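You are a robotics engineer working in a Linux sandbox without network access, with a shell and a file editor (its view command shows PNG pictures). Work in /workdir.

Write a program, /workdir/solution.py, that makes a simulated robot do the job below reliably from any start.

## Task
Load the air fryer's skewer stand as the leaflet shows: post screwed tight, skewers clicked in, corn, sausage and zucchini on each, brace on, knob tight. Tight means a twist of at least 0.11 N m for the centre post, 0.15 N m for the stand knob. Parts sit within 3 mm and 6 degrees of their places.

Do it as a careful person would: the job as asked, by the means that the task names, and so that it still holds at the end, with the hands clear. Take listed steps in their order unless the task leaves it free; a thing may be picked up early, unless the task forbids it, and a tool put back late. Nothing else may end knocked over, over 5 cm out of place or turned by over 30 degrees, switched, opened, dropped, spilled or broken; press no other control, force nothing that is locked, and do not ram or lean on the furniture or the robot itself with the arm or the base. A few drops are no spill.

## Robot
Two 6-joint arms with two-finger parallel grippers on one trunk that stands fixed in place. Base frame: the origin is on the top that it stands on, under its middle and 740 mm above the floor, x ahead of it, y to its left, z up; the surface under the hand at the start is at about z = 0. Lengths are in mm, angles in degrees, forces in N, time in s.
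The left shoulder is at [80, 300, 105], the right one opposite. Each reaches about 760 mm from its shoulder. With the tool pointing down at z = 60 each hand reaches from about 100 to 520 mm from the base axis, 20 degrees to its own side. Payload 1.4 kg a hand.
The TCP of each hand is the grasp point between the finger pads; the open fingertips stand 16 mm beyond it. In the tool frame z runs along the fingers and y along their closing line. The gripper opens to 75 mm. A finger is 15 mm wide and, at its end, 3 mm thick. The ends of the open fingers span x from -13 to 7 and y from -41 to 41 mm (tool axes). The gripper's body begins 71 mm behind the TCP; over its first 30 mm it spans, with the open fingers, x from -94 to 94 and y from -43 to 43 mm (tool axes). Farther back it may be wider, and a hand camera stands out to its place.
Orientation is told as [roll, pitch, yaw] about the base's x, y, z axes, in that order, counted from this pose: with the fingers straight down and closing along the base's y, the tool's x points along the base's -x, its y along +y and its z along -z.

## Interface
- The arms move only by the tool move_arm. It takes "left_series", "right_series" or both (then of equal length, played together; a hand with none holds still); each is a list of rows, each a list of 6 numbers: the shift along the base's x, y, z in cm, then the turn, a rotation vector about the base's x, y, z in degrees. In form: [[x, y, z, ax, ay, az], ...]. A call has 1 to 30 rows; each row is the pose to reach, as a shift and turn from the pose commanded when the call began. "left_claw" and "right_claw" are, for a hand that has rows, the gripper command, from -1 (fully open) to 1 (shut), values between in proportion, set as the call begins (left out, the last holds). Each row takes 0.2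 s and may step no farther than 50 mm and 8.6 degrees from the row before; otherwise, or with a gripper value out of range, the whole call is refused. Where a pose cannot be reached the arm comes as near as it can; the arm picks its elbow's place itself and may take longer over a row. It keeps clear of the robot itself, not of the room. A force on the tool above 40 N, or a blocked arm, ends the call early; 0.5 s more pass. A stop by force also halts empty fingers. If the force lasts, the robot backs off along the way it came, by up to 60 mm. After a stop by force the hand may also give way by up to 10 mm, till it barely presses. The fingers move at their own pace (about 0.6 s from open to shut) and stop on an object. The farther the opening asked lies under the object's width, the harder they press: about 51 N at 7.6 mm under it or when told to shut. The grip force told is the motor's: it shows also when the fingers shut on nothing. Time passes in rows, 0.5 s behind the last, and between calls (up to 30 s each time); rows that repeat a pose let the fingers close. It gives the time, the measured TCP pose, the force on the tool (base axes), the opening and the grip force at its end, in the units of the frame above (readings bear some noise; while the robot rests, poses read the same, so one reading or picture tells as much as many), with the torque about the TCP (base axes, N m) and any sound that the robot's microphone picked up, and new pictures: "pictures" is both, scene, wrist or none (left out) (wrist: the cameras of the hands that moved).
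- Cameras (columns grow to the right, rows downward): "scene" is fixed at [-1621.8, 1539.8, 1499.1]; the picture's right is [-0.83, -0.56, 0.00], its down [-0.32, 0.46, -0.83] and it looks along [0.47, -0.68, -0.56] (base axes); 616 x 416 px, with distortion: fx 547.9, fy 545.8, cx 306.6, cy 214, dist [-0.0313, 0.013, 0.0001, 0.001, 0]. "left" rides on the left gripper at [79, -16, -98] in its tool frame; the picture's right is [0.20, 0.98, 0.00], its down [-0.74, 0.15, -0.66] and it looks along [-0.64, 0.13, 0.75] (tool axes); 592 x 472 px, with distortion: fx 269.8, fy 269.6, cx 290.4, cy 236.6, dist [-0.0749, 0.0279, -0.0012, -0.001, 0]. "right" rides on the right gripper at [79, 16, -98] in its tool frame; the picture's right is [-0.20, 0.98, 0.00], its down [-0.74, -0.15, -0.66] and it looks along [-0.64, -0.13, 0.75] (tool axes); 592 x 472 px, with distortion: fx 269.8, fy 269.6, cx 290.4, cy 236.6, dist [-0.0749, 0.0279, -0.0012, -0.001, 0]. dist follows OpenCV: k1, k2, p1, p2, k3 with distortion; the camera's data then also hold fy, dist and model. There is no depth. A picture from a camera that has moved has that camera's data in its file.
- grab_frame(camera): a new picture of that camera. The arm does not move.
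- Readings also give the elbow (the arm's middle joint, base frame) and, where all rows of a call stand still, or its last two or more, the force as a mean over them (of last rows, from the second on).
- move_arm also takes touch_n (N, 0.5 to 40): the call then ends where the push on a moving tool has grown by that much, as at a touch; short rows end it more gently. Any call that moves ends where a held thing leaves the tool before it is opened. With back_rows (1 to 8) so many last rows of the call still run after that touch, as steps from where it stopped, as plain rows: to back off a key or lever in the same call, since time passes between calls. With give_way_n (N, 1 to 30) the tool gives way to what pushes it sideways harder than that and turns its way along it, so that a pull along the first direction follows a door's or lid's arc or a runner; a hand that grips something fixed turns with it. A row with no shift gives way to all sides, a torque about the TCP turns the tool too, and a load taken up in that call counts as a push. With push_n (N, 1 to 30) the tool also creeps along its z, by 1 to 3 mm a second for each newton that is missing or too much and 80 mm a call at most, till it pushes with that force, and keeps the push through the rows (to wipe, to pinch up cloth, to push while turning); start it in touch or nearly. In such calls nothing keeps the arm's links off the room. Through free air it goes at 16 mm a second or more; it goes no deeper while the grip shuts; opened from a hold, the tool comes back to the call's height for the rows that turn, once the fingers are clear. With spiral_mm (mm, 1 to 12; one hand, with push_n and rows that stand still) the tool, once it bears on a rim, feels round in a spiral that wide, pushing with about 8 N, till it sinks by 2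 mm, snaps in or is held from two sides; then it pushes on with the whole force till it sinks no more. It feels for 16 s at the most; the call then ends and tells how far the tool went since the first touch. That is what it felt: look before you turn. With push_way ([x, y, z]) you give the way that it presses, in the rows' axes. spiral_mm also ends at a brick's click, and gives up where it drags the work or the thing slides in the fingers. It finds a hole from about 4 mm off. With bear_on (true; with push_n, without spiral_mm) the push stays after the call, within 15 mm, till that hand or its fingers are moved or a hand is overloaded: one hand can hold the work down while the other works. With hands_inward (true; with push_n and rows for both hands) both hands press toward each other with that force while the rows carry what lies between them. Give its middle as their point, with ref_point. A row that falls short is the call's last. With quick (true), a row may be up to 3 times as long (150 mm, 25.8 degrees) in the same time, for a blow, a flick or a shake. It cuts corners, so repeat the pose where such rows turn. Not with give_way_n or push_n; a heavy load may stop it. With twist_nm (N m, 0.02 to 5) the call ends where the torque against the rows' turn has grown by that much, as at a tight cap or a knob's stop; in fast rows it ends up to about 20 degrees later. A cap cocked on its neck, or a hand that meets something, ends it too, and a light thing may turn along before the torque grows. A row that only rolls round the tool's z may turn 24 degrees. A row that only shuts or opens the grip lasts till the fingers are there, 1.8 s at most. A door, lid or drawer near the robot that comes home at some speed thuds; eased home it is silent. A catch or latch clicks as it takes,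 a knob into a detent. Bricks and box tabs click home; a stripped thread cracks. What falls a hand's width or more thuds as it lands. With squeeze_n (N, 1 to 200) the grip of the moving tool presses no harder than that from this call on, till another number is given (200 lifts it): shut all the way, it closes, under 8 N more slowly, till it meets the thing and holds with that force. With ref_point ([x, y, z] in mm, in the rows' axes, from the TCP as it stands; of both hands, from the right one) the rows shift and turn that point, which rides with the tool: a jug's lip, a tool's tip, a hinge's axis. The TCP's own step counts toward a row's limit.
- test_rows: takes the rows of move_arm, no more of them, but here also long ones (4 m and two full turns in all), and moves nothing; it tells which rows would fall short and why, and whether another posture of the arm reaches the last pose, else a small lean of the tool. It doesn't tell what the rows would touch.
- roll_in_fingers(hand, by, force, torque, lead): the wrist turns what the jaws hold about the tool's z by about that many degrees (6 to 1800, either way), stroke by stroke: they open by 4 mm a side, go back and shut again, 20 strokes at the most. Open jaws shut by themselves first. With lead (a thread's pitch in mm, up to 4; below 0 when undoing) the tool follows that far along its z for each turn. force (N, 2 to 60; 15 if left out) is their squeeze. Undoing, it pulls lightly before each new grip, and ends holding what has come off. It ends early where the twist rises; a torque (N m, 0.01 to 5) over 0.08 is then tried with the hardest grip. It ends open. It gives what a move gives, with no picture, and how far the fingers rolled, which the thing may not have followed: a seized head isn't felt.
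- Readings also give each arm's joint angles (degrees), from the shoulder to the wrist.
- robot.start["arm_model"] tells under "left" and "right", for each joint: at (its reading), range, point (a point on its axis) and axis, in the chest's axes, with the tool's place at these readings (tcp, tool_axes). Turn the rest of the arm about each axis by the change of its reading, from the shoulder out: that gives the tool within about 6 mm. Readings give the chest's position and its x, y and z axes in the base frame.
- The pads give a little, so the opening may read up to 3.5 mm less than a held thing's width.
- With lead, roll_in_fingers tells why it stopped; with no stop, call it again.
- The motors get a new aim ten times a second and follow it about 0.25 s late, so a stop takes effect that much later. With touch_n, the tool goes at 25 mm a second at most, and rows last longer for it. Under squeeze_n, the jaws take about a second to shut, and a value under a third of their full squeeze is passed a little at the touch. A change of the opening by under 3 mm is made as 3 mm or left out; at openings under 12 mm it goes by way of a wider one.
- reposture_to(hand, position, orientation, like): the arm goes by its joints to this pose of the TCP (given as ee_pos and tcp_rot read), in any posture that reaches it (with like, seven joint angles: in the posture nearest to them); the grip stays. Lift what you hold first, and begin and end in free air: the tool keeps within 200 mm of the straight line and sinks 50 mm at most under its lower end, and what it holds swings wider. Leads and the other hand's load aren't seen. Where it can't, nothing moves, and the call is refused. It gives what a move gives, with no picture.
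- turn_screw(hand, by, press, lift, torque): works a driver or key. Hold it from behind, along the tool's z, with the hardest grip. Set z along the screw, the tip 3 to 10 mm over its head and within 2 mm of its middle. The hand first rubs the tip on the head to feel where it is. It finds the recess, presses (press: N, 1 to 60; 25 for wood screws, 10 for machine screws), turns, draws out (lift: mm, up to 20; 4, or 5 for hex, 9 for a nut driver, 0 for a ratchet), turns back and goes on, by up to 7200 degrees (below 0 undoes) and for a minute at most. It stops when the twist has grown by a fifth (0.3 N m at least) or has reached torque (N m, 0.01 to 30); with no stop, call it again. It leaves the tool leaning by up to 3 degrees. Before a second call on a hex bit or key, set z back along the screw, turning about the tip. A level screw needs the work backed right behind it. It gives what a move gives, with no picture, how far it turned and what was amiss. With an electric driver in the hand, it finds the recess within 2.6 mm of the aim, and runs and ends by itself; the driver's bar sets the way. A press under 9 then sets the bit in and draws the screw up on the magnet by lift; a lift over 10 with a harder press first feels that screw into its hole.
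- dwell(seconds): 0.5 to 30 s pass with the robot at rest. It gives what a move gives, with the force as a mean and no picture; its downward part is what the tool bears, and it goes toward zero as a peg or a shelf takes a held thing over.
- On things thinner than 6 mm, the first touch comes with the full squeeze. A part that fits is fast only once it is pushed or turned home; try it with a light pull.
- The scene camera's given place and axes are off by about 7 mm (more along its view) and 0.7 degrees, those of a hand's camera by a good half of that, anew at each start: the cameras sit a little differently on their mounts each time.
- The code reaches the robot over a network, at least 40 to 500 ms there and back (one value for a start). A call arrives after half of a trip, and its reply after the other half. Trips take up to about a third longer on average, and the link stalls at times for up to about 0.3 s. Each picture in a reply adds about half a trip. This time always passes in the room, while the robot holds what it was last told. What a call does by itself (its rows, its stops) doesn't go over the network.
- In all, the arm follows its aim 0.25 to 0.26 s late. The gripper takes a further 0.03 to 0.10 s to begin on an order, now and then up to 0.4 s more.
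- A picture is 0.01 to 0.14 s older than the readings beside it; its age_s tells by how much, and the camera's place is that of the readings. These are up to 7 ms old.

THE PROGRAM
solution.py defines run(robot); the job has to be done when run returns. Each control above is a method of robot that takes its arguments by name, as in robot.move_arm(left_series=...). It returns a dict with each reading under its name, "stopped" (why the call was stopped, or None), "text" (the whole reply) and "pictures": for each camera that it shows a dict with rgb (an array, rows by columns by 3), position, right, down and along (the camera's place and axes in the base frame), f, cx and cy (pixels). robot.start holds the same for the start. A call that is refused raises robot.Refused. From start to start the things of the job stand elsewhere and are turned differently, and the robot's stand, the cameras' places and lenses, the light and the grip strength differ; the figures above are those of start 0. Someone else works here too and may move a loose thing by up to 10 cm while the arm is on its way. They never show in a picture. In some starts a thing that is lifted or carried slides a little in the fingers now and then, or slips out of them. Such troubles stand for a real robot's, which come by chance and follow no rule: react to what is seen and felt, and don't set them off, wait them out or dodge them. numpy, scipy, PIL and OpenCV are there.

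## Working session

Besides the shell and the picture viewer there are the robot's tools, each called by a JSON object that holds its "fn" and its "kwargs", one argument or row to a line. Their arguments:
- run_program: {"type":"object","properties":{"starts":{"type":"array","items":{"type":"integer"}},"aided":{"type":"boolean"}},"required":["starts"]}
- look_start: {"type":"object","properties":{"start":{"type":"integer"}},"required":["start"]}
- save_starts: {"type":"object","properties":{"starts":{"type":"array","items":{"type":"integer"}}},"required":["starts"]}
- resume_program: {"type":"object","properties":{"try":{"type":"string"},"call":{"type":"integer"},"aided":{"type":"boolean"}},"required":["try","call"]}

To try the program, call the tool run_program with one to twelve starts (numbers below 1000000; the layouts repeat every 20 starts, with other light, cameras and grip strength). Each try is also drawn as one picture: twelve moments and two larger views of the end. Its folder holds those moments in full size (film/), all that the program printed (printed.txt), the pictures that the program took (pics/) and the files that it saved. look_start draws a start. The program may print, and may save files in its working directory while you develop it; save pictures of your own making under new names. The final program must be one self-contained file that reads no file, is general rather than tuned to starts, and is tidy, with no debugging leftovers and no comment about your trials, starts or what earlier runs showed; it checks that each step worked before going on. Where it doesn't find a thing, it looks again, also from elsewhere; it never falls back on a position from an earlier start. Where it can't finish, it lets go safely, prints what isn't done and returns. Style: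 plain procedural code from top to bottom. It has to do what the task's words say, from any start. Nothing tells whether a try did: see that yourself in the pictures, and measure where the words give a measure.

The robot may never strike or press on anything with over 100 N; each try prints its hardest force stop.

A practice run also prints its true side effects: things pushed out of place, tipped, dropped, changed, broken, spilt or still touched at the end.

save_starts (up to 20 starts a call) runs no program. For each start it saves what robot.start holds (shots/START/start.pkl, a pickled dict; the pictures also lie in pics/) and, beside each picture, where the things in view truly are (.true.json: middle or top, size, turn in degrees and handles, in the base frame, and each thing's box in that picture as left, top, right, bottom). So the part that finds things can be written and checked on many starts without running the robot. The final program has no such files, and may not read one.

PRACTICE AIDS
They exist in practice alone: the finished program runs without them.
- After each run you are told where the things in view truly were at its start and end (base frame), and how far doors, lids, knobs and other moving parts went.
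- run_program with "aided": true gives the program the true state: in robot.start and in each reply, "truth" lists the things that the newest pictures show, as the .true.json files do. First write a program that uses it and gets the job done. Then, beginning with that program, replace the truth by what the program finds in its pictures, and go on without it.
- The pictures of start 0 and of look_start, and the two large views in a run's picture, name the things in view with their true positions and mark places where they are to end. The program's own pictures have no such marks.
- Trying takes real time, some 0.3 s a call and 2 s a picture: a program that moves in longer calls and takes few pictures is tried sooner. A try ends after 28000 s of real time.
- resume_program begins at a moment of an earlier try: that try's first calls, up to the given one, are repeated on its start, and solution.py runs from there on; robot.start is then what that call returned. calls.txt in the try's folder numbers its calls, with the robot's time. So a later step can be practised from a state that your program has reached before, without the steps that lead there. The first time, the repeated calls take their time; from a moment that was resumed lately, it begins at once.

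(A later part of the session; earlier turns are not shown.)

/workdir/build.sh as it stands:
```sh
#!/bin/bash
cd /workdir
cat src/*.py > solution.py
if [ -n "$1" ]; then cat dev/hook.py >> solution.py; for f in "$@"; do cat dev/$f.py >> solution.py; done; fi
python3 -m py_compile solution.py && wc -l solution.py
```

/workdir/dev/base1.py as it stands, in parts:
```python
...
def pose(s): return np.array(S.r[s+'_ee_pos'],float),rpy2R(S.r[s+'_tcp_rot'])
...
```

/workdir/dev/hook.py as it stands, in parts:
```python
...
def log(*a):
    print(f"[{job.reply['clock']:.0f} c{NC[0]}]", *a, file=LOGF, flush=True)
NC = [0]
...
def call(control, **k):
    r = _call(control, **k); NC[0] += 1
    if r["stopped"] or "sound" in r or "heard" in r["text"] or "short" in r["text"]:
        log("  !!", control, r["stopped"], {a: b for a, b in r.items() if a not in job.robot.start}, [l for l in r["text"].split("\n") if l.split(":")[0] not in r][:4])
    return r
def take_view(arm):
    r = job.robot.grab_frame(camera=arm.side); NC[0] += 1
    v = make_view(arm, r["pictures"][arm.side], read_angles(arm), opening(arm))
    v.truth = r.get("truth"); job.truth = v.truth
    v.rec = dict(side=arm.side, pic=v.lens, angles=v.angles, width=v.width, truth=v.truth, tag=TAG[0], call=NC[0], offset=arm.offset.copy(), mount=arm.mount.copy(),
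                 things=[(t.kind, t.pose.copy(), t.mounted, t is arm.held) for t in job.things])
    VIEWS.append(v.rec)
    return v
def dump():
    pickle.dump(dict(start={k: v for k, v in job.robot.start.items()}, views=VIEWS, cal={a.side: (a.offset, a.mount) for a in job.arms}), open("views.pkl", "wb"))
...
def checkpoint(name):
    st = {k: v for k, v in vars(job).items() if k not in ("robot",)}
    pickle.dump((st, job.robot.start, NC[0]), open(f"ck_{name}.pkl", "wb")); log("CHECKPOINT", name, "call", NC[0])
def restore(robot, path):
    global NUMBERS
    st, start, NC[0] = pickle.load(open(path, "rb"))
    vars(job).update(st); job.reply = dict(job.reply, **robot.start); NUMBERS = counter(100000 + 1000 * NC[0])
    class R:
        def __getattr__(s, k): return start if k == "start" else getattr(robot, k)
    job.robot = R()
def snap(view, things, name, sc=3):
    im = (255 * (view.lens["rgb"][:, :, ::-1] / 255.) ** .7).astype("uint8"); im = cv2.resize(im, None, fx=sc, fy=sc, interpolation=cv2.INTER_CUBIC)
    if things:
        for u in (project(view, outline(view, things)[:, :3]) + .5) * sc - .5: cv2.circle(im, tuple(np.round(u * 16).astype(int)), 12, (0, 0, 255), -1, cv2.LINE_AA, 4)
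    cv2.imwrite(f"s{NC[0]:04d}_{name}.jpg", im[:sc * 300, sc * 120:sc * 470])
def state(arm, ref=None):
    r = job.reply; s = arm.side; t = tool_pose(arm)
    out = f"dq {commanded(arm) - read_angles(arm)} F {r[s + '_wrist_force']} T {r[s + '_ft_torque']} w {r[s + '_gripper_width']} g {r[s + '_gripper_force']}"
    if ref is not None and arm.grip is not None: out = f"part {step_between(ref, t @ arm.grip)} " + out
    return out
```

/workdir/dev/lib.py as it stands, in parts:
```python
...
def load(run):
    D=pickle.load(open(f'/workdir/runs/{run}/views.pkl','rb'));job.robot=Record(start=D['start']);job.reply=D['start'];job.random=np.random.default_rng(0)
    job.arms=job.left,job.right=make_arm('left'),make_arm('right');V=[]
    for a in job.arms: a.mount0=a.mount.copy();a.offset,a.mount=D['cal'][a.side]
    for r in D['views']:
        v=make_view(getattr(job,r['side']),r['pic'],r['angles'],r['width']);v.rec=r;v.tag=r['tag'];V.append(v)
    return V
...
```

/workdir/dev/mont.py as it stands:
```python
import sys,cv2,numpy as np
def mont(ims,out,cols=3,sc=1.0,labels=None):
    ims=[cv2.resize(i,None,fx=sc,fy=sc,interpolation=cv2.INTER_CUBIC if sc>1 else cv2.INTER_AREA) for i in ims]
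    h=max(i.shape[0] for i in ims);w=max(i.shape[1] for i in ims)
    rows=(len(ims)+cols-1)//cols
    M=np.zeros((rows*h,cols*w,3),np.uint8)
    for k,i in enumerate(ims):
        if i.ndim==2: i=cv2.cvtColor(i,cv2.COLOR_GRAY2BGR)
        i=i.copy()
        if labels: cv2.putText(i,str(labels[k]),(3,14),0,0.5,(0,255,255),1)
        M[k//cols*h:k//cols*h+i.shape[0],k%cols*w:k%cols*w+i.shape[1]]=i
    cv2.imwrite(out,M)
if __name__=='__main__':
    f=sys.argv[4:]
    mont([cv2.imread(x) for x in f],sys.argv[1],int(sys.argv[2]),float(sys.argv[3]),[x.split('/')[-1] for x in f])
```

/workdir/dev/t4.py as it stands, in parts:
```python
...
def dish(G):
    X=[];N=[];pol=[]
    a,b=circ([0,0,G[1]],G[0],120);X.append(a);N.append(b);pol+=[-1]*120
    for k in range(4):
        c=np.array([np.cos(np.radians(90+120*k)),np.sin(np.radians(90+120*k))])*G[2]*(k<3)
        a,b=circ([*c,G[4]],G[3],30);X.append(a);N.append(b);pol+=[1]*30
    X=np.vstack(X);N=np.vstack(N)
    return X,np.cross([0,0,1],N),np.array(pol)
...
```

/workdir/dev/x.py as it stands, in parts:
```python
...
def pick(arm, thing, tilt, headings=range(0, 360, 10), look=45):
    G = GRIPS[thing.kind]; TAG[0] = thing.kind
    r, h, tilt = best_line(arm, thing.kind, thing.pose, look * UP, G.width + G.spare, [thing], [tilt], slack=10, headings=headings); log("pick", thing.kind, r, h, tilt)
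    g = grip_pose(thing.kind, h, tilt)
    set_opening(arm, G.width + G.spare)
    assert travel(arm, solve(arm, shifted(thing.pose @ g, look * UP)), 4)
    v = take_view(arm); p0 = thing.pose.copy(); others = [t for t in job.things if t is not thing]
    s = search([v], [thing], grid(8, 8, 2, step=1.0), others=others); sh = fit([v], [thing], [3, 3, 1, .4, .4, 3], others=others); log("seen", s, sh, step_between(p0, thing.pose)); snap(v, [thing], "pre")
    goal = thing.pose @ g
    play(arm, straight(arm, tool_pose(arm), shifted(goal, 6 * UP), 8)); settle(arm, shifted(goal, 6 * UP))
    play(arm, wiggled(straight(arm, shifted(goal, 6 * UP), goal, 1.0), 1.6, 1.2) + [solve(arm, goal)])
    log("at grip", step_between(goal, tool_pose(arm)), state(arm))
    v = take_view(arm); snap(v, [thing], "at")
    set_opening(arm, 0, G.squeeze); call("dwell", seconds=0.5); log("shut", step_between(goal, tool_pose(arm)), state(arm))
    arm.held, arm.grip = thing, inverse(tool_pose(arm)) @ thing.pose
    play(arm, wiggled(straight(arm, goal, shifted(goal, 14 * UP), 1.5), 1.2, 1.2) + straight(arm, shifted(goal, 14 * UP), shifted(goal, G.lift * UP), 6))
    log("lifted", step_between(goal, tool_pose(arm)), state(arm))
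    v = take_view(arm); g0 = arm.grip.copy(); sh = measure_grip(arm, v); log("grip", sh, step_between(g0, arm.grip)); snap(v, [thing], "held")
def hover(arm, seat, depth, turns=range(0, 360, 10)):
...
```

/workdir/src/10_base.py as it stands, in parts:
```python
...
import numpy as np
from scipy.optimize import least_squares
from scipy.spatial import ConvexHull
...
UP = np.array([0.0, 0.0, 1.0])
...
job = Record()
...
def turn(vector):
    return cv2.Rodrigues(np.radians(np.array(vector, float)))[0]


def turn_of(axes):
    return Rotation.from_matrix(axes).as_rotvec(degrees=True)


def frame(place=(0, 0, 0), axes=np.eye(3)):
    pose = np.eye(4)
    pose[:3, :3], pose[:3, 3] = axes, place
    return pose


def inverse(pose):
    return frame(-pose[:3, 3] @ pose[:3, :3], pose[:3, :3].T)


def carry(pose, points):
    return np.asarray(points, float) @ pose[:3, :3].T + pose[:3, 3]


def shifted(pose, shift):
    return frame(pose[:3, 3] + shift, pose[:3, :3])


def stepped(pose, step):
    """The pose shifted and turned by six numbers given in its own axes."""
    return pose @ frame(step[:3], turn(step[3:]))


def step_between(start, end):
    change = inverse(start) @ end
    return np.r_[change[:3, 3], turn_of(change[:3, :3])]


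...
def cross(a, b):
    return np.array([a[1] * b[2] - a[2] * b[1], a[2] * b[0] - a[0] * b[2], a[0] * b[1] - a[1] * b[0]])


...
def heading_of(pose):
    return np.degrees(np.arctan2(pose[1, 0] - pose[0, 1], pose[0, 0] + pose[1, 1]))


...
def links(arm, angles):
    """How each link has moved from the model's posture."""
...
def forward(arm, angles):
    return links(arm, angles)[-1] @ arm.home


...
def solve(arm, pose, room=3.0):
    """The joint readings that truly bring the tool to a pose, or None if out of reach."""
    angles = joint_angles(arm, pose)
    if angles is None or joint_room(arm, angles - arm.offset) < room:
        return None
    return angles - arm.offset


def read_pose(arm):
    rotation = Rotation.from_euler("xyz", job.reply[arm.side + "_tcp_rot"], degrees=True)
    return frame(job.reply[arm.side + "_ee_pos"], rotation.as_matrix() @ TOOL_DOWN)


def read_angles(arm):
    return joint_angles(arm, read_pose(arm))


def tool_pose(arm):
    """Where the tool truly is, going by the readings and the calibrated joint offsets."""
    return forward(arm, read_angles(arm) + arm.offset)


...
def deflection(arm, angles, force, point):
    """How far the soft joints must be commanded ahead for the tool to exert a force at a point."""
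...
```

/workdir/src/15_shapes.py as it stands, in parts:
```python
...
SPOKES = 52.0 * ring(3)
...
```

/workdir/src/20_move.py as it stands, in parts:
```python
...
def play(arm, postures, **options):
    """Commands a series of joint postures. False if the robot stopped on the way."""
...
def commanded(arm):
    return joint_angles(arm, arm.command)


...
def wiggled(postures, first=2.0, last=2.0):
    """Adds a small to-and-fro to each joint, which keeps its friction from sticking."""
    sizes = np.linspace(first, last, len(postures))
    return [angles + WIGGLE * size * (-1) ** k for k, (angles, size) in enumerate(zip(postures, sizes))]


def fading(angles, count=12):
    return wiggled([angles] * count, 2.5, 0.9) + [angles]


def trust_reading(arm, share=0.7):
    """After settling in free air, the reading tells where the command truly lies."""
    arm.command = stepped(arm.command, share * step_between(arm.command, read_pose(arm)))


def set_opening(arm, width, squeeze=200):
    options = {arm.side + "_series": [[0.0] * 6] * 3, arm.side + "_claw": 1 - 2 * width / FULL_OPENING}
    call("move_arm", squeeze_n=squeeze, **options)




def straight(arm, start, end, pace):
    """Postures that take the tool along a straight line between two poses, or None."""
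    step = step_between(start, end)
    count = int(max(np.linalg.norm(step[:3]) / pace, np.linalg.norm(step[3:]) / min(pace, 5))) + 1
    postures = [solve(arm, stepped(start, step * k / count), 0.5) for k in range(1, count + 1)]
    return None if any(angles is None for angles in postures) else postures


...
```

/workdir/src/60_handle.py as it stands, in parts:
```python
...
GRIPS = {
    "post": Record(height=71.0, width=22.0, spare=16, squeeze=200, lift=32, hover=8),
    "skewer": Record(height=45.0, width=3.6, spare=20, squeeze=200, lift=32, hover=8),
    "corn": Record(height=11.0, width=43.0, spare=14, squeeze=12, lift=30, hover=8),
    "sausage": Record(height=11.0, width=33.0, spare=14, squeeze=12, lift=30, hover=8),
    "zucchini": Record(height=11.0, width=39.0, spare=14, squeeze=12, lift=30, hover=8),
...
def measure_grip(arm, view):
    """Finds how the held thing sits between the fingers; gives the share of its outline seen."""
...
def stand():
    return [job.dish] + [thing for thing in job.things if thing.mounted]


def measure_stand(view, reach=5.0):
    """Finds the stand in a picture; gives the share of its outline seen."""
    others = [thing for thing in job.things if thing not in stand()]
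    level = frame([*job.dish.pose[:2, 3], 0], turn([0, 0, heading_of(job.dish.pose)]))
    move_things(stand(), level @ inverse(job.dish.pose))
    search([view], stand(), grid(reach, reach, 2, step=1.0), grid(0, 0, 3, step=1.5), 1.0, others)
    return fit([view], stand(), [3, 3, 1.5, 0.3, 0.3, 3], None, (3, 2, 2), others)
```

```bash
cd /workdir; cut -c1-190 runs/008_start28/log.txt
```

```text
[204 c91] [52.77 27.21 75.98 66.77 88.25 -1.99]
[204 c91] [(-150, False), (-135, False), (-120, False), (-105, True), (-90, True), (-75, True), (-60, True), (-45, True), (-30, True), (-15, True), (0, True), (15, True), (30, True), (45, Tr
[206 c92] turn 0 part [ 2.04 -2.41  5.   -0.81 -0.79  0.74] dq [ 0.18  0.68  0.86 -0.62  0.66 -0.68] F [0.9, -2.3, 3.9] T [0.2, 0.03, 0.1] w 20.4 g 55.2
[208 c93] turn 0 part [ 3.94 -2.85  4.98 -0.9  -1.49  0.95] dq [ 0.33  0.8   0.69 -0.41  1.4  -0.76] F [-1.3, 1.0, 1.7] T [0.29, 0.31, 0.04] w 20.4 g 55.4
[208 c94] turned 0.9192546583850931 dish [-1.55 -1.45  0.42  0.02  0.19 -0.29] 8.408531452295028
[212 c96] open part [ -0.11  -0.51   5.25  -0.8    0.1  -59.7 ] dq [ 0.42 -0.13  0.32 -0.25  0.77  0.07] F [0.0, 0.0, -0.7] T [0.01, 0.01, 0.09] w 32.3 g 0.0
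[221 c99] shut part [ 0.02  2.6   5.7   0.52 -0.7  60.14] dq [-0.12  0.07  0.02 -0.39 -0.51 -0.1 ] F [0.2, 1.0, 0.6] T [0.02, -0.02, 0.0] w 20.4 g 54.8
[226 c100] turn 1 part [ 1.87 -0.99  4.91 -0.23 -1.    1.15] dq [ 0.18  0.84  0.78 -0.65  0.55 -1.04] F [0.5, 1.8, 3.1] T [0.13, 0.28, 0.05] w 20.4 g 54.9
[229 c102] open part [ -0.27  -0.22   5.13  -0.24   0.14 -59.96] dq [ 0.1  -0.15  0.23 -0.21  0.24  0.05] F [0.0, 0.5, -0.9] T [-0.02, 0.02, -0.02] w 32.3 g 0.0
[238 c105] shut part [-2.03  2.67  3.57  0.69  0.03 59.86] dq [ 0.05 -0.08  0.09 -0.61 -0.29  0.11] F [-2.1, 2.6, -0.6] T [0.04, -0.08, 0.02] w 20.5 g 54.7
[243 c106] turn 2 part [-0.27  0.26  2.98 -0.24 -0.5   1.09] dq [ 0.35  0.53  0.8  -0.85  0.37 -0.8 ] F [-0.2, 1.7, 1.6] T [0.19, 0.09, 0.02] w 20.5 g 55.0
[243 c107] turned 0.9207317073170732 dish [-0.54 -0.45 -0.05 -0.04  0.04 -0.02] 8.383690942815313
[247 c109] open part [  0.09   2.5    3.48   0.16   0.43 -59.85] dq [ 0.23 -0.28  0.48 -0.63 -0.11  0.1 ] F [0.8, -1.5, 1.1] T [0.04, 0.01, 0.0] w 32.5 g 0.0
[257 c112] shut part [-1.16  2.67  5.12  0.62 -0.21 60.16] dq [ 0.01  0.01  0.08 -0.45 -0.3  -0.06] F [2.6, -2.8, 2.1] T [0.14, 0.04, 0.0] w 20.5 g 55.1
[262 c113] turn 3 part [-0.22  0.17  3.83 -0.35 -0.48  0.8 ] dq [ 0.39  0.44  1.13 -1.22  0.49 -0.46] F [-3.5, 5.8, -0.2] T [-0.27, -0.21, 0.06] w 20.5 g 55.0
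[265 c115] open part [ -0.3    1.52   4.76   0.02   0.48 -59.97] dq [ 0.17 -0.39  0.75 -0.85  0.02  0.14] F [0.5, 0.4, 0.2] T [0.05, 0.0, -0.02] w 32.5 g 0.0
[274 c118] shut part [-0.95  2.91  4.11  0.52 -0.1  60.14] dq [ 0.   -0.11  0.26 -0.63 -0.34 -0.08] F [-3.4, 3.3, 0.7] T [0.05, -0.05, -0.01] w 20.5 g 55.6
[276 c119] turn 4 part [-0.39  2.23  3.71  0.18 -0.06  0.86] dq [ 0.04  0.36  1.22 -1.78 -0.27 -0.79] F [0.2, -0.4, 2.5] T [0.25, 0.06, 0.09] w 20.5 g 55.0
[278 c120] turn 4 part [-1.01  1.63  4.03  0.14  0.04  0.95] dq [ 0.09  0.3   1.38 -1.78 -0.24 -0.82] F [3.7, -4.6, 5.2] T [0.09, -0.04, 0.0] w 20.5 g 55.6
[280 c121] turn 4 part [-0.73  1.27  3.78 -0.04 -0.07  1.06] dq [ 0.22  0.32  1.28 -1.45 -0.1  -0.83] F [-0.9, 1.3, 2.9] T [0.1, -0.05, 0.05] w 20.5 g 55.5
[282 c122] turn 4 part [-0.43  0.39  3.72 -0.29 -0.4   1.  ] dq [ 0.37  0.4   1.17 -1.22  0.38 -0.67] F [0.6, 0.0, 3.6] T [0.03, -0.11, 0.04] w 20.5 g 54.8
[282 c123] turned 0.9202453987730062 dish [-0.11 -0.16  0.19 -0.04 -0.03 -0.05] 8.335860039018005
[286 c125] open part [ -0.4    2.02   3.86   0.16   0.72 -59.94] dq [ 0.14 -0.63  0.93 -1.01 -0.1   0.1 ] F [0.5, 0.5, -0.9] T [0.0, -0.03, -0.01] w 32.5 g 0.0
[295 c128] shut part [-1.66  2.52  4.32  0.7   0.13 59.71] dq [ 0.01 -0.03  0.05 -0.53 -0.27  0.2 ] F [0.3, -0.7, -0.3] T [0.08, -0.02, -0.03] w 20.5 g 54.6
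[297 c129] turn 5 part [-0.14  1.81  4.11  0.15  0.03  0.89] dq [ 0.11  0.24  1.5  -1.94 -0.18 -0.77] F [1.9, -2.6, 4.5] T [0.16, -0.04, 0.05] w 20.5 g 55.2
[299 c130] turn 5 part [-0.53  0.98  4.15 -0.09 -0.1   0.97] dq [ 0.13  0.46  1.18 -1.48 -0.13 -0.84] F [2.6, -3.3, 5.0] T [0.16, -0.01, 0.08] w 20.5 g 55.2
[301 c131] turn 5 part [-0.35  0.43  3.9  -0.35 -0.29  1.08] dq [ 0.3   0.55  0.98 -1.13  0.2  -0.84] F [0.0, 0.7, 3.2] T [0.11, 0.02, 0.07] w 20.5 g 55.0
[303 c132] turn 5 part [-0.06  0.66  3.76 -0.27 -0.63  1.09] dq [ 0.44  0.59  0.89 -0.91  0.46 -0.7 ] F [-1.7, 1.9, -0.2] T [0.25, 0.17, 0.09] w 20.5 g 55.0
[306 c134] open part [  0.19   2.03   4.39   0.06   0.44 -59.61] dq [ 0.25 -0.37  0.6  -0.64 -0.04 -0.15] F [1.0, -0.6, 0.4] T [0.05, -0.04, 0.03] w 32.5 g 0.0
[316 c137] shut part [-2.03  1.92  4.21  0.58  0.04 59.89] dq [-0.04 -0.    0.02 -0.49 -0.28  0.17] F [0.0, -0.3, 0.2] T [0.12, -0.01, 0.01] w 20.5 g 54.9
[317 c138] turn 6 part [-0.39  2.66  4.02  0.15  0.03  0.79] dq [ 0.13  0.45  1.17 -1.81 -0.16 -0.65] F [0.6, -1.8, 4.8] T [0.22, -0.11, 0.08] w 20.5 g 55.1
[319 c139] turn 6 part [-1.06  2.55  3.85  0.08  0.15  0.88] dq [ 0.26  0.35  1.26 -1.77 -0.1  -0.6 ] F [1.5, -1.3, 4.5] T [0.17, -0.09, 0.06] w 20.5 g 55.0
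[321 c140] turn 6 part [-1.15  1.31  3.6  -0.24 -0.12  0.89] dq [ 0.35  0.51  0.97 -1.28  0.14 -0.57] F [-0.2, 0.1, 3.3] T [0.13, -0.05, 0.08] w 20.5 g 54.7
[323 c141] turn 6 part [-0.57  0.65  3.46 -0.27 -0.63  1.19] dq [ 0.47  0.7   0.66 -0.78  0.46 -0.77] F [-3.5, 4.6, 0.6] T [0.12, 0.21, 0.09] w 20.5 g 55.0
[323 c142] turned 0.9202453987730062 dish [-0.14  0.05 -0.18  0.06  0.02  0.04] 8.376840396112632
[327 c144] open part [ -0.26   2.1    3.96   0.14   0.42 -59.75] dq [ 0.17 -0.24  0.39 -0.55 -0.11 -0.08] F [-1.2, 1.7, -1.7] T [0.01, -0.04, -0.01] w 31.5 g 0.0
[336 c147] shut part [-1.17  3.03  4.02  0.8  -0.22 60.01] dq [-0.02 -0.03  0.04 -0.63 -0.46  0.07] F [-1.2, 0.9, 0.5] T [0.06, 0.0, 0.01] w 20.5 g 55.0
[338 c148] turn 7 part [ 0.4   1.71  3.41 -0.08 -0.23  0.55] dq [ 0.08  0.6   0.8  -1.25 -0.25 -0.44] F [0.2, 0.5, 2.2] T [0.3, 0.02, 0.08] w 20.5 g 54.7
[340 c149] turn 7 part [-0.24  1.37  3.54 -0.28 -0.17  0.51] dq [ 0.25  0.66  0.73 -1.1   0.09 -0.28] F [2.3, -2.2, 4.2] T [0.09, -0.1, 0.1] w 20.5 g 54.6
[342 c150] turn 7 part [-0.31  0.45  3.28 -0.37 -0.35  0.94] dq [ 0.31  0.63  0.73 -0.91  0.24 -0.69] F [-3.0, 4.3, -0.9] T [0.13, 0.05, 0.07] w 20.5 g 55.2
[344 c151] turn 7 part [ 0.64  0.39  3.05 -0.29 -0.92  1.06] dq [ 0.45  0.81  0.41 -0.4   0.6  -0.69] F [-0.4, 0.2, 1.6] T [0.21, 0.17, 0.09] w 20.5 g 55.1
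[347 c153] open part [  0.37   1.6    3.68   0.03   0.15 -59.91] dq [ 0.21 -0.07  0.2  -0.3  -0.01  0.12] F [-2.1, 1.9, -1.8] T [-0.02, 0.0, 0.02] w 32.5 g 0.0
[356 c156] shut part [-2.31  2.18  3.49  0.43  0.14 59.73] dq [-0.    0.06 -0.16 -0.33 -0.14  0.18] F [-1.9, 2.1, 0.3] T [0.08, -0.05, 0.0] w 20.6 g 55.2
[358 c157] turn 8 part [-0.92  2.67  3.19  0.2   0.18  0.65] dq [ 0.13  0.34  1.13 -1.77 -0.03 -0.53] F [2.7, -3.2, 6.0] T [0.1, 0.03, 0.1] w 20.6 g 54.6
[360 c158] turn 8 part [-1.93  2.49  3.21  0.07  0.32  0.72] dq [ 0.25  0.32  1.16 -1.78  0.03 -0.48] F [0.8, -2.3, 4.2] T [0.2, -0.14, 0.07] w 20.6 g 54.7
[362 c159] turn 8 part [-1.8   1.43  3.26 -0.22  0.03  1.03] dq [ 0.36  0.45  0.98 -1.38  0.12 -0.7 ] F [1.7, -1.5, 4.6] T [0.1, 0.03, 0.13] w 20.6 g 55.1
[364 c160] turn 8 part [-1.    1.03  2.84 -0.27 -0.56  1.43] dq [ 0.53  0.66  0.57 -0.69  0.41 -0.95] F [0.0, 0.8, 3.1] T [0.15, 0.15, 0.05] w 20.6 g 55.3
[364 c161] turned 0.9207317073170732 dish [-0.05 -0.2  -0.01 -0.04 -0.02 -0.07] 8.308342623662206
[368 c163] open part [  0.28   3.62   3.28   0.46   0.51 -59.66] dq [ 0.2  -0.29  0.48 -0.68 -0.42 -0.13] F [1.3, -1.4, 0.0] T [0.05, -0.02, -0.01] w 31.6 g 0.1
[377 c166] shut part [-1.27  2.99  4.32  0.65 -0.07 60.24] dq [ 0.03  0.01  0.04 -0.45 -0.35  0.01] F [0.1, -1.1, 0.4] T [0.05, -0.03, 0.02] w 20.5 g 54.8
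[377 c167] end 0.88125 dish [ 1.76  2.62  0.4   0.2  -0.36  0.07] 8.380530436529206
```

```bash
cd /workdir; cat >> dev/hook.py <<'E'
def jtorque(arm):
    q = read_angles(arm); ch = links(arm, q); tcp = forward(arm, q)[:3, 3]
    F = np.array(job.reply[arm.side + "_wrist_force"]); T = np.array(job.reply[arm.side + "_ft_torque"])
    return np.array([-(l[:3, :3] @ ax) @ (cross(tcp - carry(l, o), F) / 1000 + T) for l, ax, o in zip(ch, arm.axes, arm.points)])
E
cat > dev/e3.py <<'E'
def run(robot):
  try:
    restore(robot, "/workdir/runs/007_start28/ck_in.pkl"); NC[0] = 167
    arm = job.left; post = arm.held; G = GRIPS["post"]; arm.command = read_pose(arm)
    seat = job.seat
    def at(a, z): return stepped(job.dish.pose @ seat, [0, 0, z, 0, 0, a]) @ inverse(arm.grip)
    def swing(a0, a1, z): 
        n = int(abs(a1 - a0) / 6) + 1
        return [solve(arm, at(a, z), .5) for a in np.linspace(a0, a1, n + 1)[1:]]
    def look(name):
        v = take_view(arm); d0 = job.dish.pose.copy(); b = measure_stand(v); log(name, b, "dish", step_between(d0, job.dish.pose), heading_of(job.dish.pose)); snap(v, stand(), name)
    def st(a): return state(arm, stepped(job.dish.pose @ seat, [0, 0, 0, 0, 0, a])) + f" tau {jtorque(arm)}"
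    a = 60; z = 2; look("first")
    for k in range(9):
        tight = False
        for a1 in (range(a - 20, -61, -20) if k > 4 else (-60,)):
            play(arm, swing(a, a1, z - 5)); a = a1; log("turn", k, st(a))
            if abs((commanded(arm) - read_angles(arm))[5]) > 1.6: tight = True; break
        if tight: break
        set_opening(arm, 32)
        play(arm, swing(a, 60, z) + fading(solve(arm, at(60, z)), 6)); a = 60
        set_opening(arm, 0)
    checkpoint("snug"); look("snug")
    for k in range(8):
        play(arm, swing(a, a - 2, z - 5)); a -= 2; log("more", st(a))
        if k % 2: look("more")
    set_opening(arm, 32); log("open", st(a)); look("end")
    play(arm, fading(solve(arm, at(a, z)))); trust_reading(arm); set_opening(arm, 0); q = read_angles(arm)
    for F in (0, 10, 20, 40, 60, 0):
        play(arm, wiggled([q + deflection(arm, q, -F * UP, (tool_pose(arm))[:3, 3])] * 8, 2.3, 1.5) + [q + deflection(arm, q, -F * UP, (tool_pose(arm))[:3, 3])] * 3); log("push", F, st(a))
    look("end"); checkpoint("tight")
  finally:
    dump()
E
./build.sh x e3
```

```text
1151 solution.py
```

{"fn": "resume_program", "kwargs": {
  "try": "008_start28",
  "call": 167,
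  "aided": true
}}

```text
start 28: the program crashed; ended at 437 s after 29 calls; force stops 0; side effects: none; picture: runs/009_start28/film.png
truly, at the start (base frame, mm): drip dish middle [295.0, -15.0, 9.0], turned -79.0 degrees; corn wheel middle [258.0, -189.0, 19.0], turned -84.0 degrees; corn wheel middle [340.0, -410.0, 9.0], turned 11.0 degrees; corn wheel middle [316.0, -260.0, 19.0], turned 83.0 degrees; sausage piece middle [327.0, -188.0, 19.0], turned 53.0 degrees; sausage piece middle [388.0, -248.0, 19.0], turned 10.0 degrees; zucchini round middle [255.0, -261.0, 19.0], turned -70.0 degrees; zucchini round middle [327.0, -331.0, 19.0], turned 113.0 degrees; zucchini round middle [394.0, -189.0, 19.0], turned 172.0 degrees; three-armed brace middle [262.0, 296.0, 16.0], turned -6.0 degrees; centre post middle [370.0, 159.0, 66.0], turned -90.0 degrees; skewer middle [370.0, 291.0, 61.0], turned -90.0 degrees; skewer middle [370.0, 247.0, 61.0], turned -90.0 degrees; skewer middle [370.0, 203.0, 61.0], turned -90.0 degrees; vegetable board middle [325.0, -260.0, 5.0], turned -90.0 degrees; skewer board middle [320.0, 225.0, 12.0], turned -90.0 degrees
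truly, at the end (base frame, mm): drip dish middle [298.0, -13.0, 9.0], turned -89.0 degrees; corn wheel middle [258.0, -189.0, 19.0], turned -84.0 degrees; corn wheel middle [340.0, -410.0, 9.0], turned 11.0 degrees; corn wheel middle [316.0, -260.0, 19.0], turned 83.0 degrees; sausage piece middle [165.0, -347.0, 9.0], turned 139.0 degrees; sausage piece middle [327.0, -188.0, 19.0], turned 53.0 degrees; sausage piece middle [388.0, -248.0, 19.0], turned 10.0 degrees; zucchini round middle [255.0, -261.0, 19.0], turned -70.0 degrees; zucchini round middle [327.0, -331.0, 19.0], turned 113.0 degrees; zucchini round middle [394.0, -189.0, 19.0], turned 172.0 degrees; three-armed brace middle [262.0, 296.0, 16.0], turned -6.0 degrees; centre post middle [298.0, -13.0, 61.0], turned -114.0 degrees; skewer middle [370.0, 291.0, 61.0], turned -90.0 degrees; skewer middle [370.0, 247.0, 61.0], turned -90.0 degrees; skewer middle [370.0, 203.0, 61.0], turned -90.0 degrees; stand knob middle [285.0, 163.0, 19.0], turned 90.0 degrees
Traceback (most recent call last):
  File "solution.py", line 1146, in run
    play(arm, fading(solve(arm, at(a, z)))); trust_reading(arm); set_opening(arm, 0); q = read_angles(arm)
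              ~~~~~~^^^^^^^^^^^^^^^^^^^^^^
  File "solution.py", line 388, in fading
    return wiggled([angles] * count, 2.5, 0.9) + [angles]
           ~~~~~~~^^^^^^^^^^^^^^^^^^^^^^^^^^^^
  File "solution.py", line 384, in wiggled
    return [angles + WIGGLE * size * (-1) ** k for k, (angles, size) in enumerate(zip(postures, sizes))]
            ~~~~~~~^~~~~~~~~~~~~~~~~~~~~~~~~~~
TypeError: unsupported operand type(s) for +: 'NoneType' and 'float'
```

```bash
cd /workdir; cut -c1-230 runs/009_start28/log.txt
```

```text
[377 c168] first 0.9135802469135802 dish [-0.32  0.37  0.8   0.17 -0.04 -0.17] 8.530834930660125
[383 c169] turn 0 part [ 1.29 -1.57  2.75 -0.84 -0.14  0.66] dq [ 0.25 -0.44  1.97 -1.69  0.79 -0.48] F [-4.2, 5.3, -0.7] T [-0.21, -0.31, 0.08] w 20.5 g 55.2 tau [ 0.02  0.03 -1.47 -1.3  -0.08 -0.27]
[397 c173] turn 1 part [ 1.7  -1.3   1.06 -0.76 -0.2   0.68] dq [ 0.23 -0.43  1.58 -1.21  0.74 -0.51] F [-4.3, 5.7, 0.1] T [-0.17, -0.06, 0.1] w 20.4 g 55.7 tau [ 0.1   0.14 -1.56 -1.58  0.06 -0.35]
[412 c177] turn 2 part [ 1.85 -1.7   0.03 -0.81  0.08  0.24] dq [ 0.11 -0.81  1.91 -1.49  0.68 -0.18] F [-0.4, 1.3, -0.4] T [-0.35, -0.47, 0.03] w 20.5 g 54.5 tau [ 0.21  0.4   0.14  0.24 -0.25  0.05]
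[426 c181] turn 3 part [ 1.94 -2.2  -0.36 -0.59  0.03  1.88] dq [-0.05 -0.54  1.41 -0.81  0.36 -2.  ] F [-2.8, 2.5, -0.1] T [-0.03, -0.26, 0.29] w 20.5 g 54.7 tau [-0.    0.1  -0.75 -0.72 -0.08 -0.39]
[426 c181] CHECKPOINT snug call 181
[426 c182] snug 0.9316770186335404 dish [-1.65 -1.73 -0.17 -0.1   0.24 -1.85] 6.677866133258572
[428 c183] more part [ 0.78 -1.34 -0.31 -0.5   0.13  2.31] dq [ 0.05 -0.46  1.3  -0.79  0.22 -2.32] F [-4.6, 3.2, -0.9] T [-0.05, -0.25, 0.31] w 20.4 g 55.2 tau [-0.38 -0.21 -1.34 -1.11  0.13 -0.5 ]
[428 c184] more part [ 0.76 -1.38 -0.2  -0.57  0.06  2.61] dq [ 0.1  -0.42  1.26 -0.73  0.3  -2.58] F [-3.2, 2.2, 0.6] T [-0.03, -0.25, 0.45] w 20.4 g 55.0 tau [-0.04  0.35 -0.58 -0.73  0.   -0.57]
[428 c185] more 0.9382716049382716 dish [-0.27 -0.03  0.03 -0.03  0.05  0.02] 6.698342629079324
[430 c186] more part [ 0.56 -0.98 -0.24 -0.54  0.1   3.19] dq [ 0.13 -0.46  1.31 -0.68  0.22 -3.13] F [-4.8, 3.9, 0.4] T [-0.06, -0.24, 0.51] w 20.4 g 54.9 tau [-0.08  0.27 -1.18 -1.28  0.08 -0.72]
[431 c187] more part [ 0.47 -0.87 -0.23 -0.47  0.06  3.21] dq [ 0.11 -0.37  1.18 -0.57  0.19 -3.16] F [-4.8, 3.0, -0.2] T [-0.1, -0.19, 0.53] w 20.4 g 55.7 tau [-0.27  0.06 -1.15 -1.09  0.24 -0.73]
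[431 c188] more 0.9382716049382716 dish [ 0.22  0.21 -0.04 -0.02 -0.02 -1.02] 5.677451683256244
[432 c189] more part [-0.2  -0.4  -0.09 -0.41  0.28  3.23] dq [ 0.1  -0.52  1.42 -0.81  0.02 -3.18] F [-0.3, 0.8, -0.2] T [-0.07, -0.19, 0.51] w 20.4 g 54.8 tau [ 0.6   0.08 -0.09 -0.03 -0.17 -0.49]
[433 c190] more part [-0.72 -0.08 -0.28 -0.43  0.29  3.23] dq [ 0.18 -0.51  1.37 -0.8   0.03 -3.11] F [-3.5, 4.1, -0.5] T [-0.11, -0.25, 0.55] w 20.5 g 55.0 tau [ 0.42 -0.01 -1.21 -1.08 -0.08 -0.72]
[433 c191] more 0.9375 dish [ 0.98  1.01 -0.1  -0.03  0.07 -3.4 ] 2.2811297586233654
[434 c192] more part [-0.61 -0.23 -0.39 -0.39  0.6   3.4 ] dq [-0.03 -0.79  1.75 -1.02 -0.21 -3.51] F [-4.1, 4.3, 0.1] T [-0.19, -0.22, 0.54] w 20.6 g 54.9 tau [ 0.28  0.25 -1.14 -1.16  0.06 -0.74]
[435 c193] more part [-0.7   0.14 -0.38 -0.28  0.64  3.62] dq [-0.07 -0.75  1.69 -0.89 -0.33 -3.77] F [-2.3, 3.3, -0.7] T [-0.15, -0.25, 0.55] w 20.6 g 55.0 tau [ 0.62 -0.04 -0.89 -0.72 -0.12 -0.66]
[435 c194] more 0.8303030303030303 dish [ 1.23  0.65  0.09  0.22  0.01 -3.8 ] -1.5184405490846589
[437 c195]   !! move_arm None {'left_mean force': [0.7, -0.45, 0.26], 'left hand out of reach, approached as far as the arm can': "row 1 (row 1: the arm can't take that pose from this posture; short by 0.0 mm and 4.0 degrees)", 'r
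[437 c195] open part [ 0.4  -0.51 -0.08 -0.15  0.36  7.84] dq [-0.06 -0.7   1.7  -0.78 -0.35 -4.19] F [0.7, -0.7, 0.4] T [0.02, 0.01, 0.05] w 31.6 g 0.1 tau [ 0.1   0.14  0.32  0.22 -0.04 -0.01]
[437 c196] end 0.06535947712418301 dish [-1.3  -0.69 -2.54  0.08 -0.52 -2.01] -3.5480713364372582
```

```bash
cd /workdir/dev; python3 - <<'E'
from lib import *
D=pickle.load(open('../runs/009_start28/views.pkl','rb'))
for v in D['views']: print(v['call'],v['angles'])
st,start,n=pickle.load(open('../runs/009_start28/ck_snug.pkl','rb'))
print(st['reply']['text']);print(st['left'].limits,st['left'].offset)
E
cat ../runs/009_start28/printed.txt | head -20; tail -5 ../runs/009_start28/calls.txt; grep -n "c195" ../runs/009_start28/log.txt | head -1
```

```text
168 [51.71 26.87 76.45 70.55 98.07 55.92]
182 [ 54.3   27.14  76.94  71.23  79.74 -58.7 ]
185 [ 54.36  27.29  76.69  72.26  79.15 -63.82]
188 [ 54.38  27.25  76.73  72.81  78.98 -67.24]
191 [ 54.31  27.38  76.55  73.92  78.93 -72.41]
194 [ 54.33  27.63  76.23  75.42  79.05 -79.52]
196 [ 54.32  27.57  76.23  75.31  79.07 -79.1 ]
clock: 426.3
left_ee_pos: [293.5, -12.3, 93.3]
left_tcp_rot: [-1.3, -11.2, -113.3]
left_wrist_force: [-2.8, 2.5, -0.1]
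left_ft_torque: [-0.03, -0.26, 0.29]
left_gripper_width: 20.5
left_gripper_force: 54.7
left_joint angles: [54.3, 27.1, 0.0, 77.1, 71.1, 79.7, -58.7]
left_elbow: [142.0, 186.4, 340.0]
right_ee_pos: [225.0, -184.6, 254.2]
right_tcp_rot: [0.1, -30.0, 35.3]
right_wrist_force: [-0.1, 0.1, -0.8]
right_ft_torque: [-0.02, 0.03, -0.02]
right_gripper_width: 75.0
right_gripper_force: 0.2
right_joint angles: [34.8, -24.8, 0.0, 95.0, 79.8, 89.7, -0.4]
right_elbow: [-14.0, -352.0, 345.0]
left joints allow a turn about the tool's z of: [50.0, -190.0]
chest position: [0.0, -0.0, 105.1]
chest axes: [[1.0, 0.0, 0.0], [0.0, 1.0, 0.0], [0.0, 0.0, 1.0]]
[[-148.  173.]
 [ -88.  118.]
 [   2.  175.]
 [ -88.   88.]
 [   2.  178.]
 [-118.  118.]] [ 1.52  0.49 -0.33  0.05  0.16 -3.53]
Traceback (most recent call last):
  File "solution.py", line 1146, in run
    play(arm, fading(solve(arm, at(a, z)))); trust_reading(arm); set_opening(arm, 0); q = read_angles(arm)
              ~~~~~~^^^^^^^^^^^^^^^^^^^^^^
  File "solution.py", line 388, in fading
    return wiggled([angles] * count, 2.5, 0.9) + [angles]
           ~~~~~~~^^^^^^^^^^^^^^^^^^^^^^^^^^^^
  File "solution.py", line 384, in wiggled
    return [angles + WIGGLE * size * (-1) ** k for k, (angles, size) in enumerate(zip(postures, sizes))]
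            ~~~~~~~^~~~~~~~~~~~~~~~~~~~~~~~~~~
TypeError: unsupported operand type(s) for +: 'NoneType' and 'float'
192 434.0 s move_arm
193 434.9 s move_arm
194 435.1 s grab_frame
195 436.7 s move_arm
196 436.9 s grab_frame
20:[437 c195]   !! move_arm None {'left_mean force': [0.7, -0.45, 0.26], 'left hand out of reach, approached as far as the arm can': "row 1 (row 1: the arm can't take that pose from this posture; short by 0.0 mm and 4.0 degrees)", 'right_mean force': [-0.05, -0.12, 0.05], "left joints allow a turn about the tool's z of": [30.0, -200.0]} []
```

```bash
cd /workdir; python3 dev/mont.py pics/a.png 2 0.7 runs/009_start28/s0194*.jpg runs/009_start28/s0196*.jpg
```

```text
(no output)
```

View /workdir/pics/a.png

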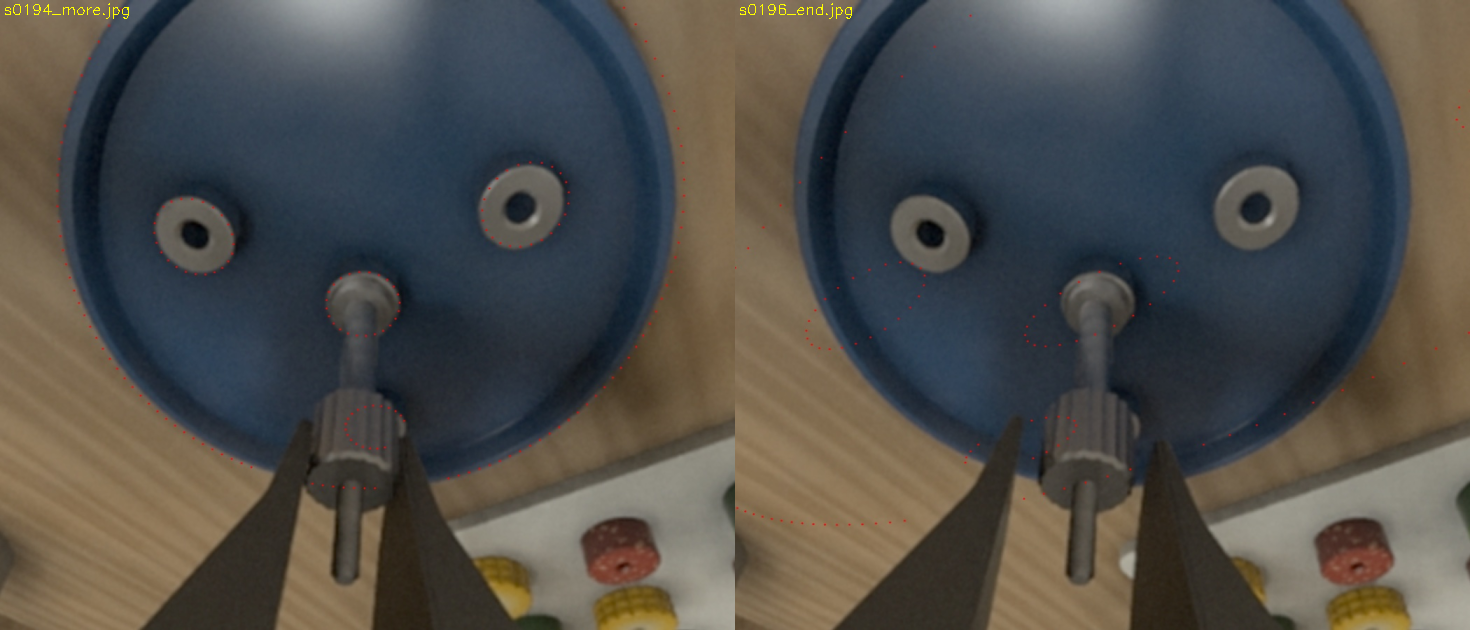

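```bash
cd /workdir; python3 - <<'E'
s=open('src/10_base.py').read()
s=s.replace('''def inverse(pose):
    return frame(-pose[:3, 3] @ pose[:3, :3], pose[:3, :3].T)


''','').replace("from scipy.optimize","from numpy.linalg import inv as inverse\nfrom scipy.optimize")
open('src/10_base.py','w').write(s)
s=open('dev/hook.py').read()
a=s.index('    if r["stopped"] or "sound"');b=s.index('    return r\ndef take_view')
s=s[:a]+'''    extra = {a: b for a, b in r.items() if a not in job.robot.start and "mean force" not in a and "joints allow" not in a}
    lines = [l for l in r["text"].split("\\n") if l.split(":")[0] not in r]
    if r["stopped"] or extra or lines: log("  !!", control, r["stopped"], extra, lines)
'''+s[b:]
open('dev/hook.py','w').write(s)
s=open('dev/x.py').read()
s=s.replace("play(arm, wiggled(straight(arm, shifted(goal, 6 * UP), goal, 1.0), 1.6, 1.2) + [solve(arm, goal)])","play(arm, wiggled(straight(arm, shifted(goal, 6 * UP), goal, 1.0), 2.3, 2.3) + fading(solve(arm, goal), 6))")
s=s.replace("1.5), 1.2, 1.2) + straight","1.5), 2.3, 2.3) + straight")
s+='''
def leave(arm, width, up=50):
    t = arm.held; set_opening(arm, width); t.mounted = True; arm.held = arm.grip = None
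    here = tool_pose(arm); log("released", state(arm))
    for u in range(up, 0, -10):
        p = straight(arm, here, shifted(here, u * UP), 6)
        if p: play(arm, p); break
'''
open('dev/x.py','w').write(s)
E
cat > dev/e3.py <<'E'
def run(robot):
  try:
    restore(robot, "/workdir/runs/009_start28/ck_snug.pkl"); NC[0] = 196
    arm = job.left; post = arm.held; arm.command = read_pose(arm)
    for t in job.things: t.pose = frame(t.pose[:3, 3], turn(turn_of(t.pose[:3, :3])))
    job.dish.pose = frame(job.dish.pose[:3, 3] * [1, 1, 0] + [1, 1, 0], turn([0, 0, -1.5])); post.pose = job.dish.pose @ frame([0, 0, 8])
    leave(arm, 36)
    S = sorted([t for t in job.things if t.kind == "skewer"], key=lambda t: t.pose[1, 3])
    for k, sk in enumerate(S):
        pick(arm, sk, 15); checkpoint(f"picked{k}")
        seat = hover(arm, frame(SPOKES[(2, 0, 1)[k]] + 8 * UP), 10); checkpoint(f"hover{k}"); job.seat = seat
        ref = job.dish.pose @ seat; at = lambda z: shifted(ref, z * UP) @ inverse(arm.grip)
        for z0, z1 in ((16, 8), (8, 2), (2, -4)):
            play(arm, wiggled(straight(arm, at(z0), at(z1), .7), 2.3, 2.3) + [solve(arm, at(z1))]); log("down", z1, state(arm, ref))
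        q = solve(arm, at(0))
        for F in (5, 10, 20, 30, 40, 50, 60, 0):
            q1 = q + deflection(arm, q, -F * UP, ref[:3, 3])
            ok = play(arm, wiggled(list(np.linspace(commanded(arm), q1, 7)[1:]), 2.3, 2.0) + [q1] * 2); log("push", F, state(arm, ref), jtorque(arm))
            if not ok: break
        v = take_view(arm); g0 = arm.grip.copy(); a, b = measure_grip(arm, v), measure_stand(v); log("in", a, b, step_between(g0, arm.grip), step_between(job.dish.pose @ seat, sk.pose)); snap(v, stand() + [sk], "in")
        sk.pose = job.dish.pose @ seat; leave(arm, 20, 70); checkpoint(f"skewer{k}")
        break
  finally:
    dump()
E
./build.sh x e3
```

```text
1147 solution.py
```

{"fn": "resume_program", "kwargs": {
  "try": "009_start28",
  "call": 196,
  "aided": true
}}

```text
start 28: the program ran to its end; ended at 531 s after 38 calls; force stops 1, the hardest at 41 N; side effects: none; picture: runs/010_start28/film.png
truly, at the start (base frame, mm): drip dish middle [295.0, -15.0, 9.0], turned -79.0 degrees; corn wheel middle [258.0, -189.0, 19.0], turned -84.0 degrees; corn wheel middle [340.0, -410.0, 9.0], turned 11.0 degrees; corn wheel middle [316.0, -260.0, 19.0], turned 83.0 degrees; sausage piece middle [327.0, -188.0, 19.0], turned 53.0 degrees; sausage piece middle [388.0, -248.0, 19.0], turned 10.0 degrees; zucchini round middle [255.0, -261.0, 19.0], turned -70.0 degrees; zucchini round middle [327.0, -331.0, 19.0], turned 113.0 degrees; zucchini round middle [394.0, -189.0, 19.0], turned 172.0 degrees; three-armed brace middle [262.0, 296.0, 16.0], turned -6.0 degrees; centre post middle [370.0, 159.0, 66.0], turned -90.0 degrees; skewer middle [370.0, 291.0, 61.0], turned -90.0 degrees; skewer middle [370.0, 247.0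, 61.0], turned -90.0 degrees; skewer middle [370.0, 203.0, 61.0], turned -90.0 degrees; vegetable board middle [325.0, -260.0, 5.0], turned -90.0 degrees; skewer board middle [320.0, 225.0, 12.0], turned -90.0 degrees
truly, at the end (base frame, mm): drip dish middle [298.0, -13.0, 9.0], turned -89.0 degrees; corn wheel middle [258.0, -189.0, 19.0], turned -84.0 degrees; corn wheel middle [340.0, -410.0, 9.0], turned 11.0 degrees; corn wheel middle [316.0, -260.0, 19.0], turned 83.0 degrees; sausage piece middle [165.0, -347.0, 9.0], turned 139.0 degrees; sausage piece middle [327.0, -188.0, 19.0], turned 53.0 degrees; sausage piece middle [388.0, -248.0, 19.0], turned 10.0 degrees; zucchini round middle [255.0, -261.0, 19.0], turned -70.0 degrees; zucchini round middle [327.0, -331.0, 19.0], turned 113.0 degrees; zucchini round middle [394.0, -189.0, 19.0], turned 172.0 degrees; three-armed brace middle [262.0, 296.0, 16.0], turned -6.0 degrees; centre post middle [298.0, -13.0, 61.0], turned -114.0 degrees; skewer middle [370.0, 291.0, 61.0], turned -90.0 degrees; skewer middle [370.0, 247.0, 61.0], turned -90.0 degrees; skewer middle [281.0, -113.0, 17.0], turned 180.0 degrees; stand knob middle [285.0, 163.0, 19.0], turned 90.0 degrees
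```

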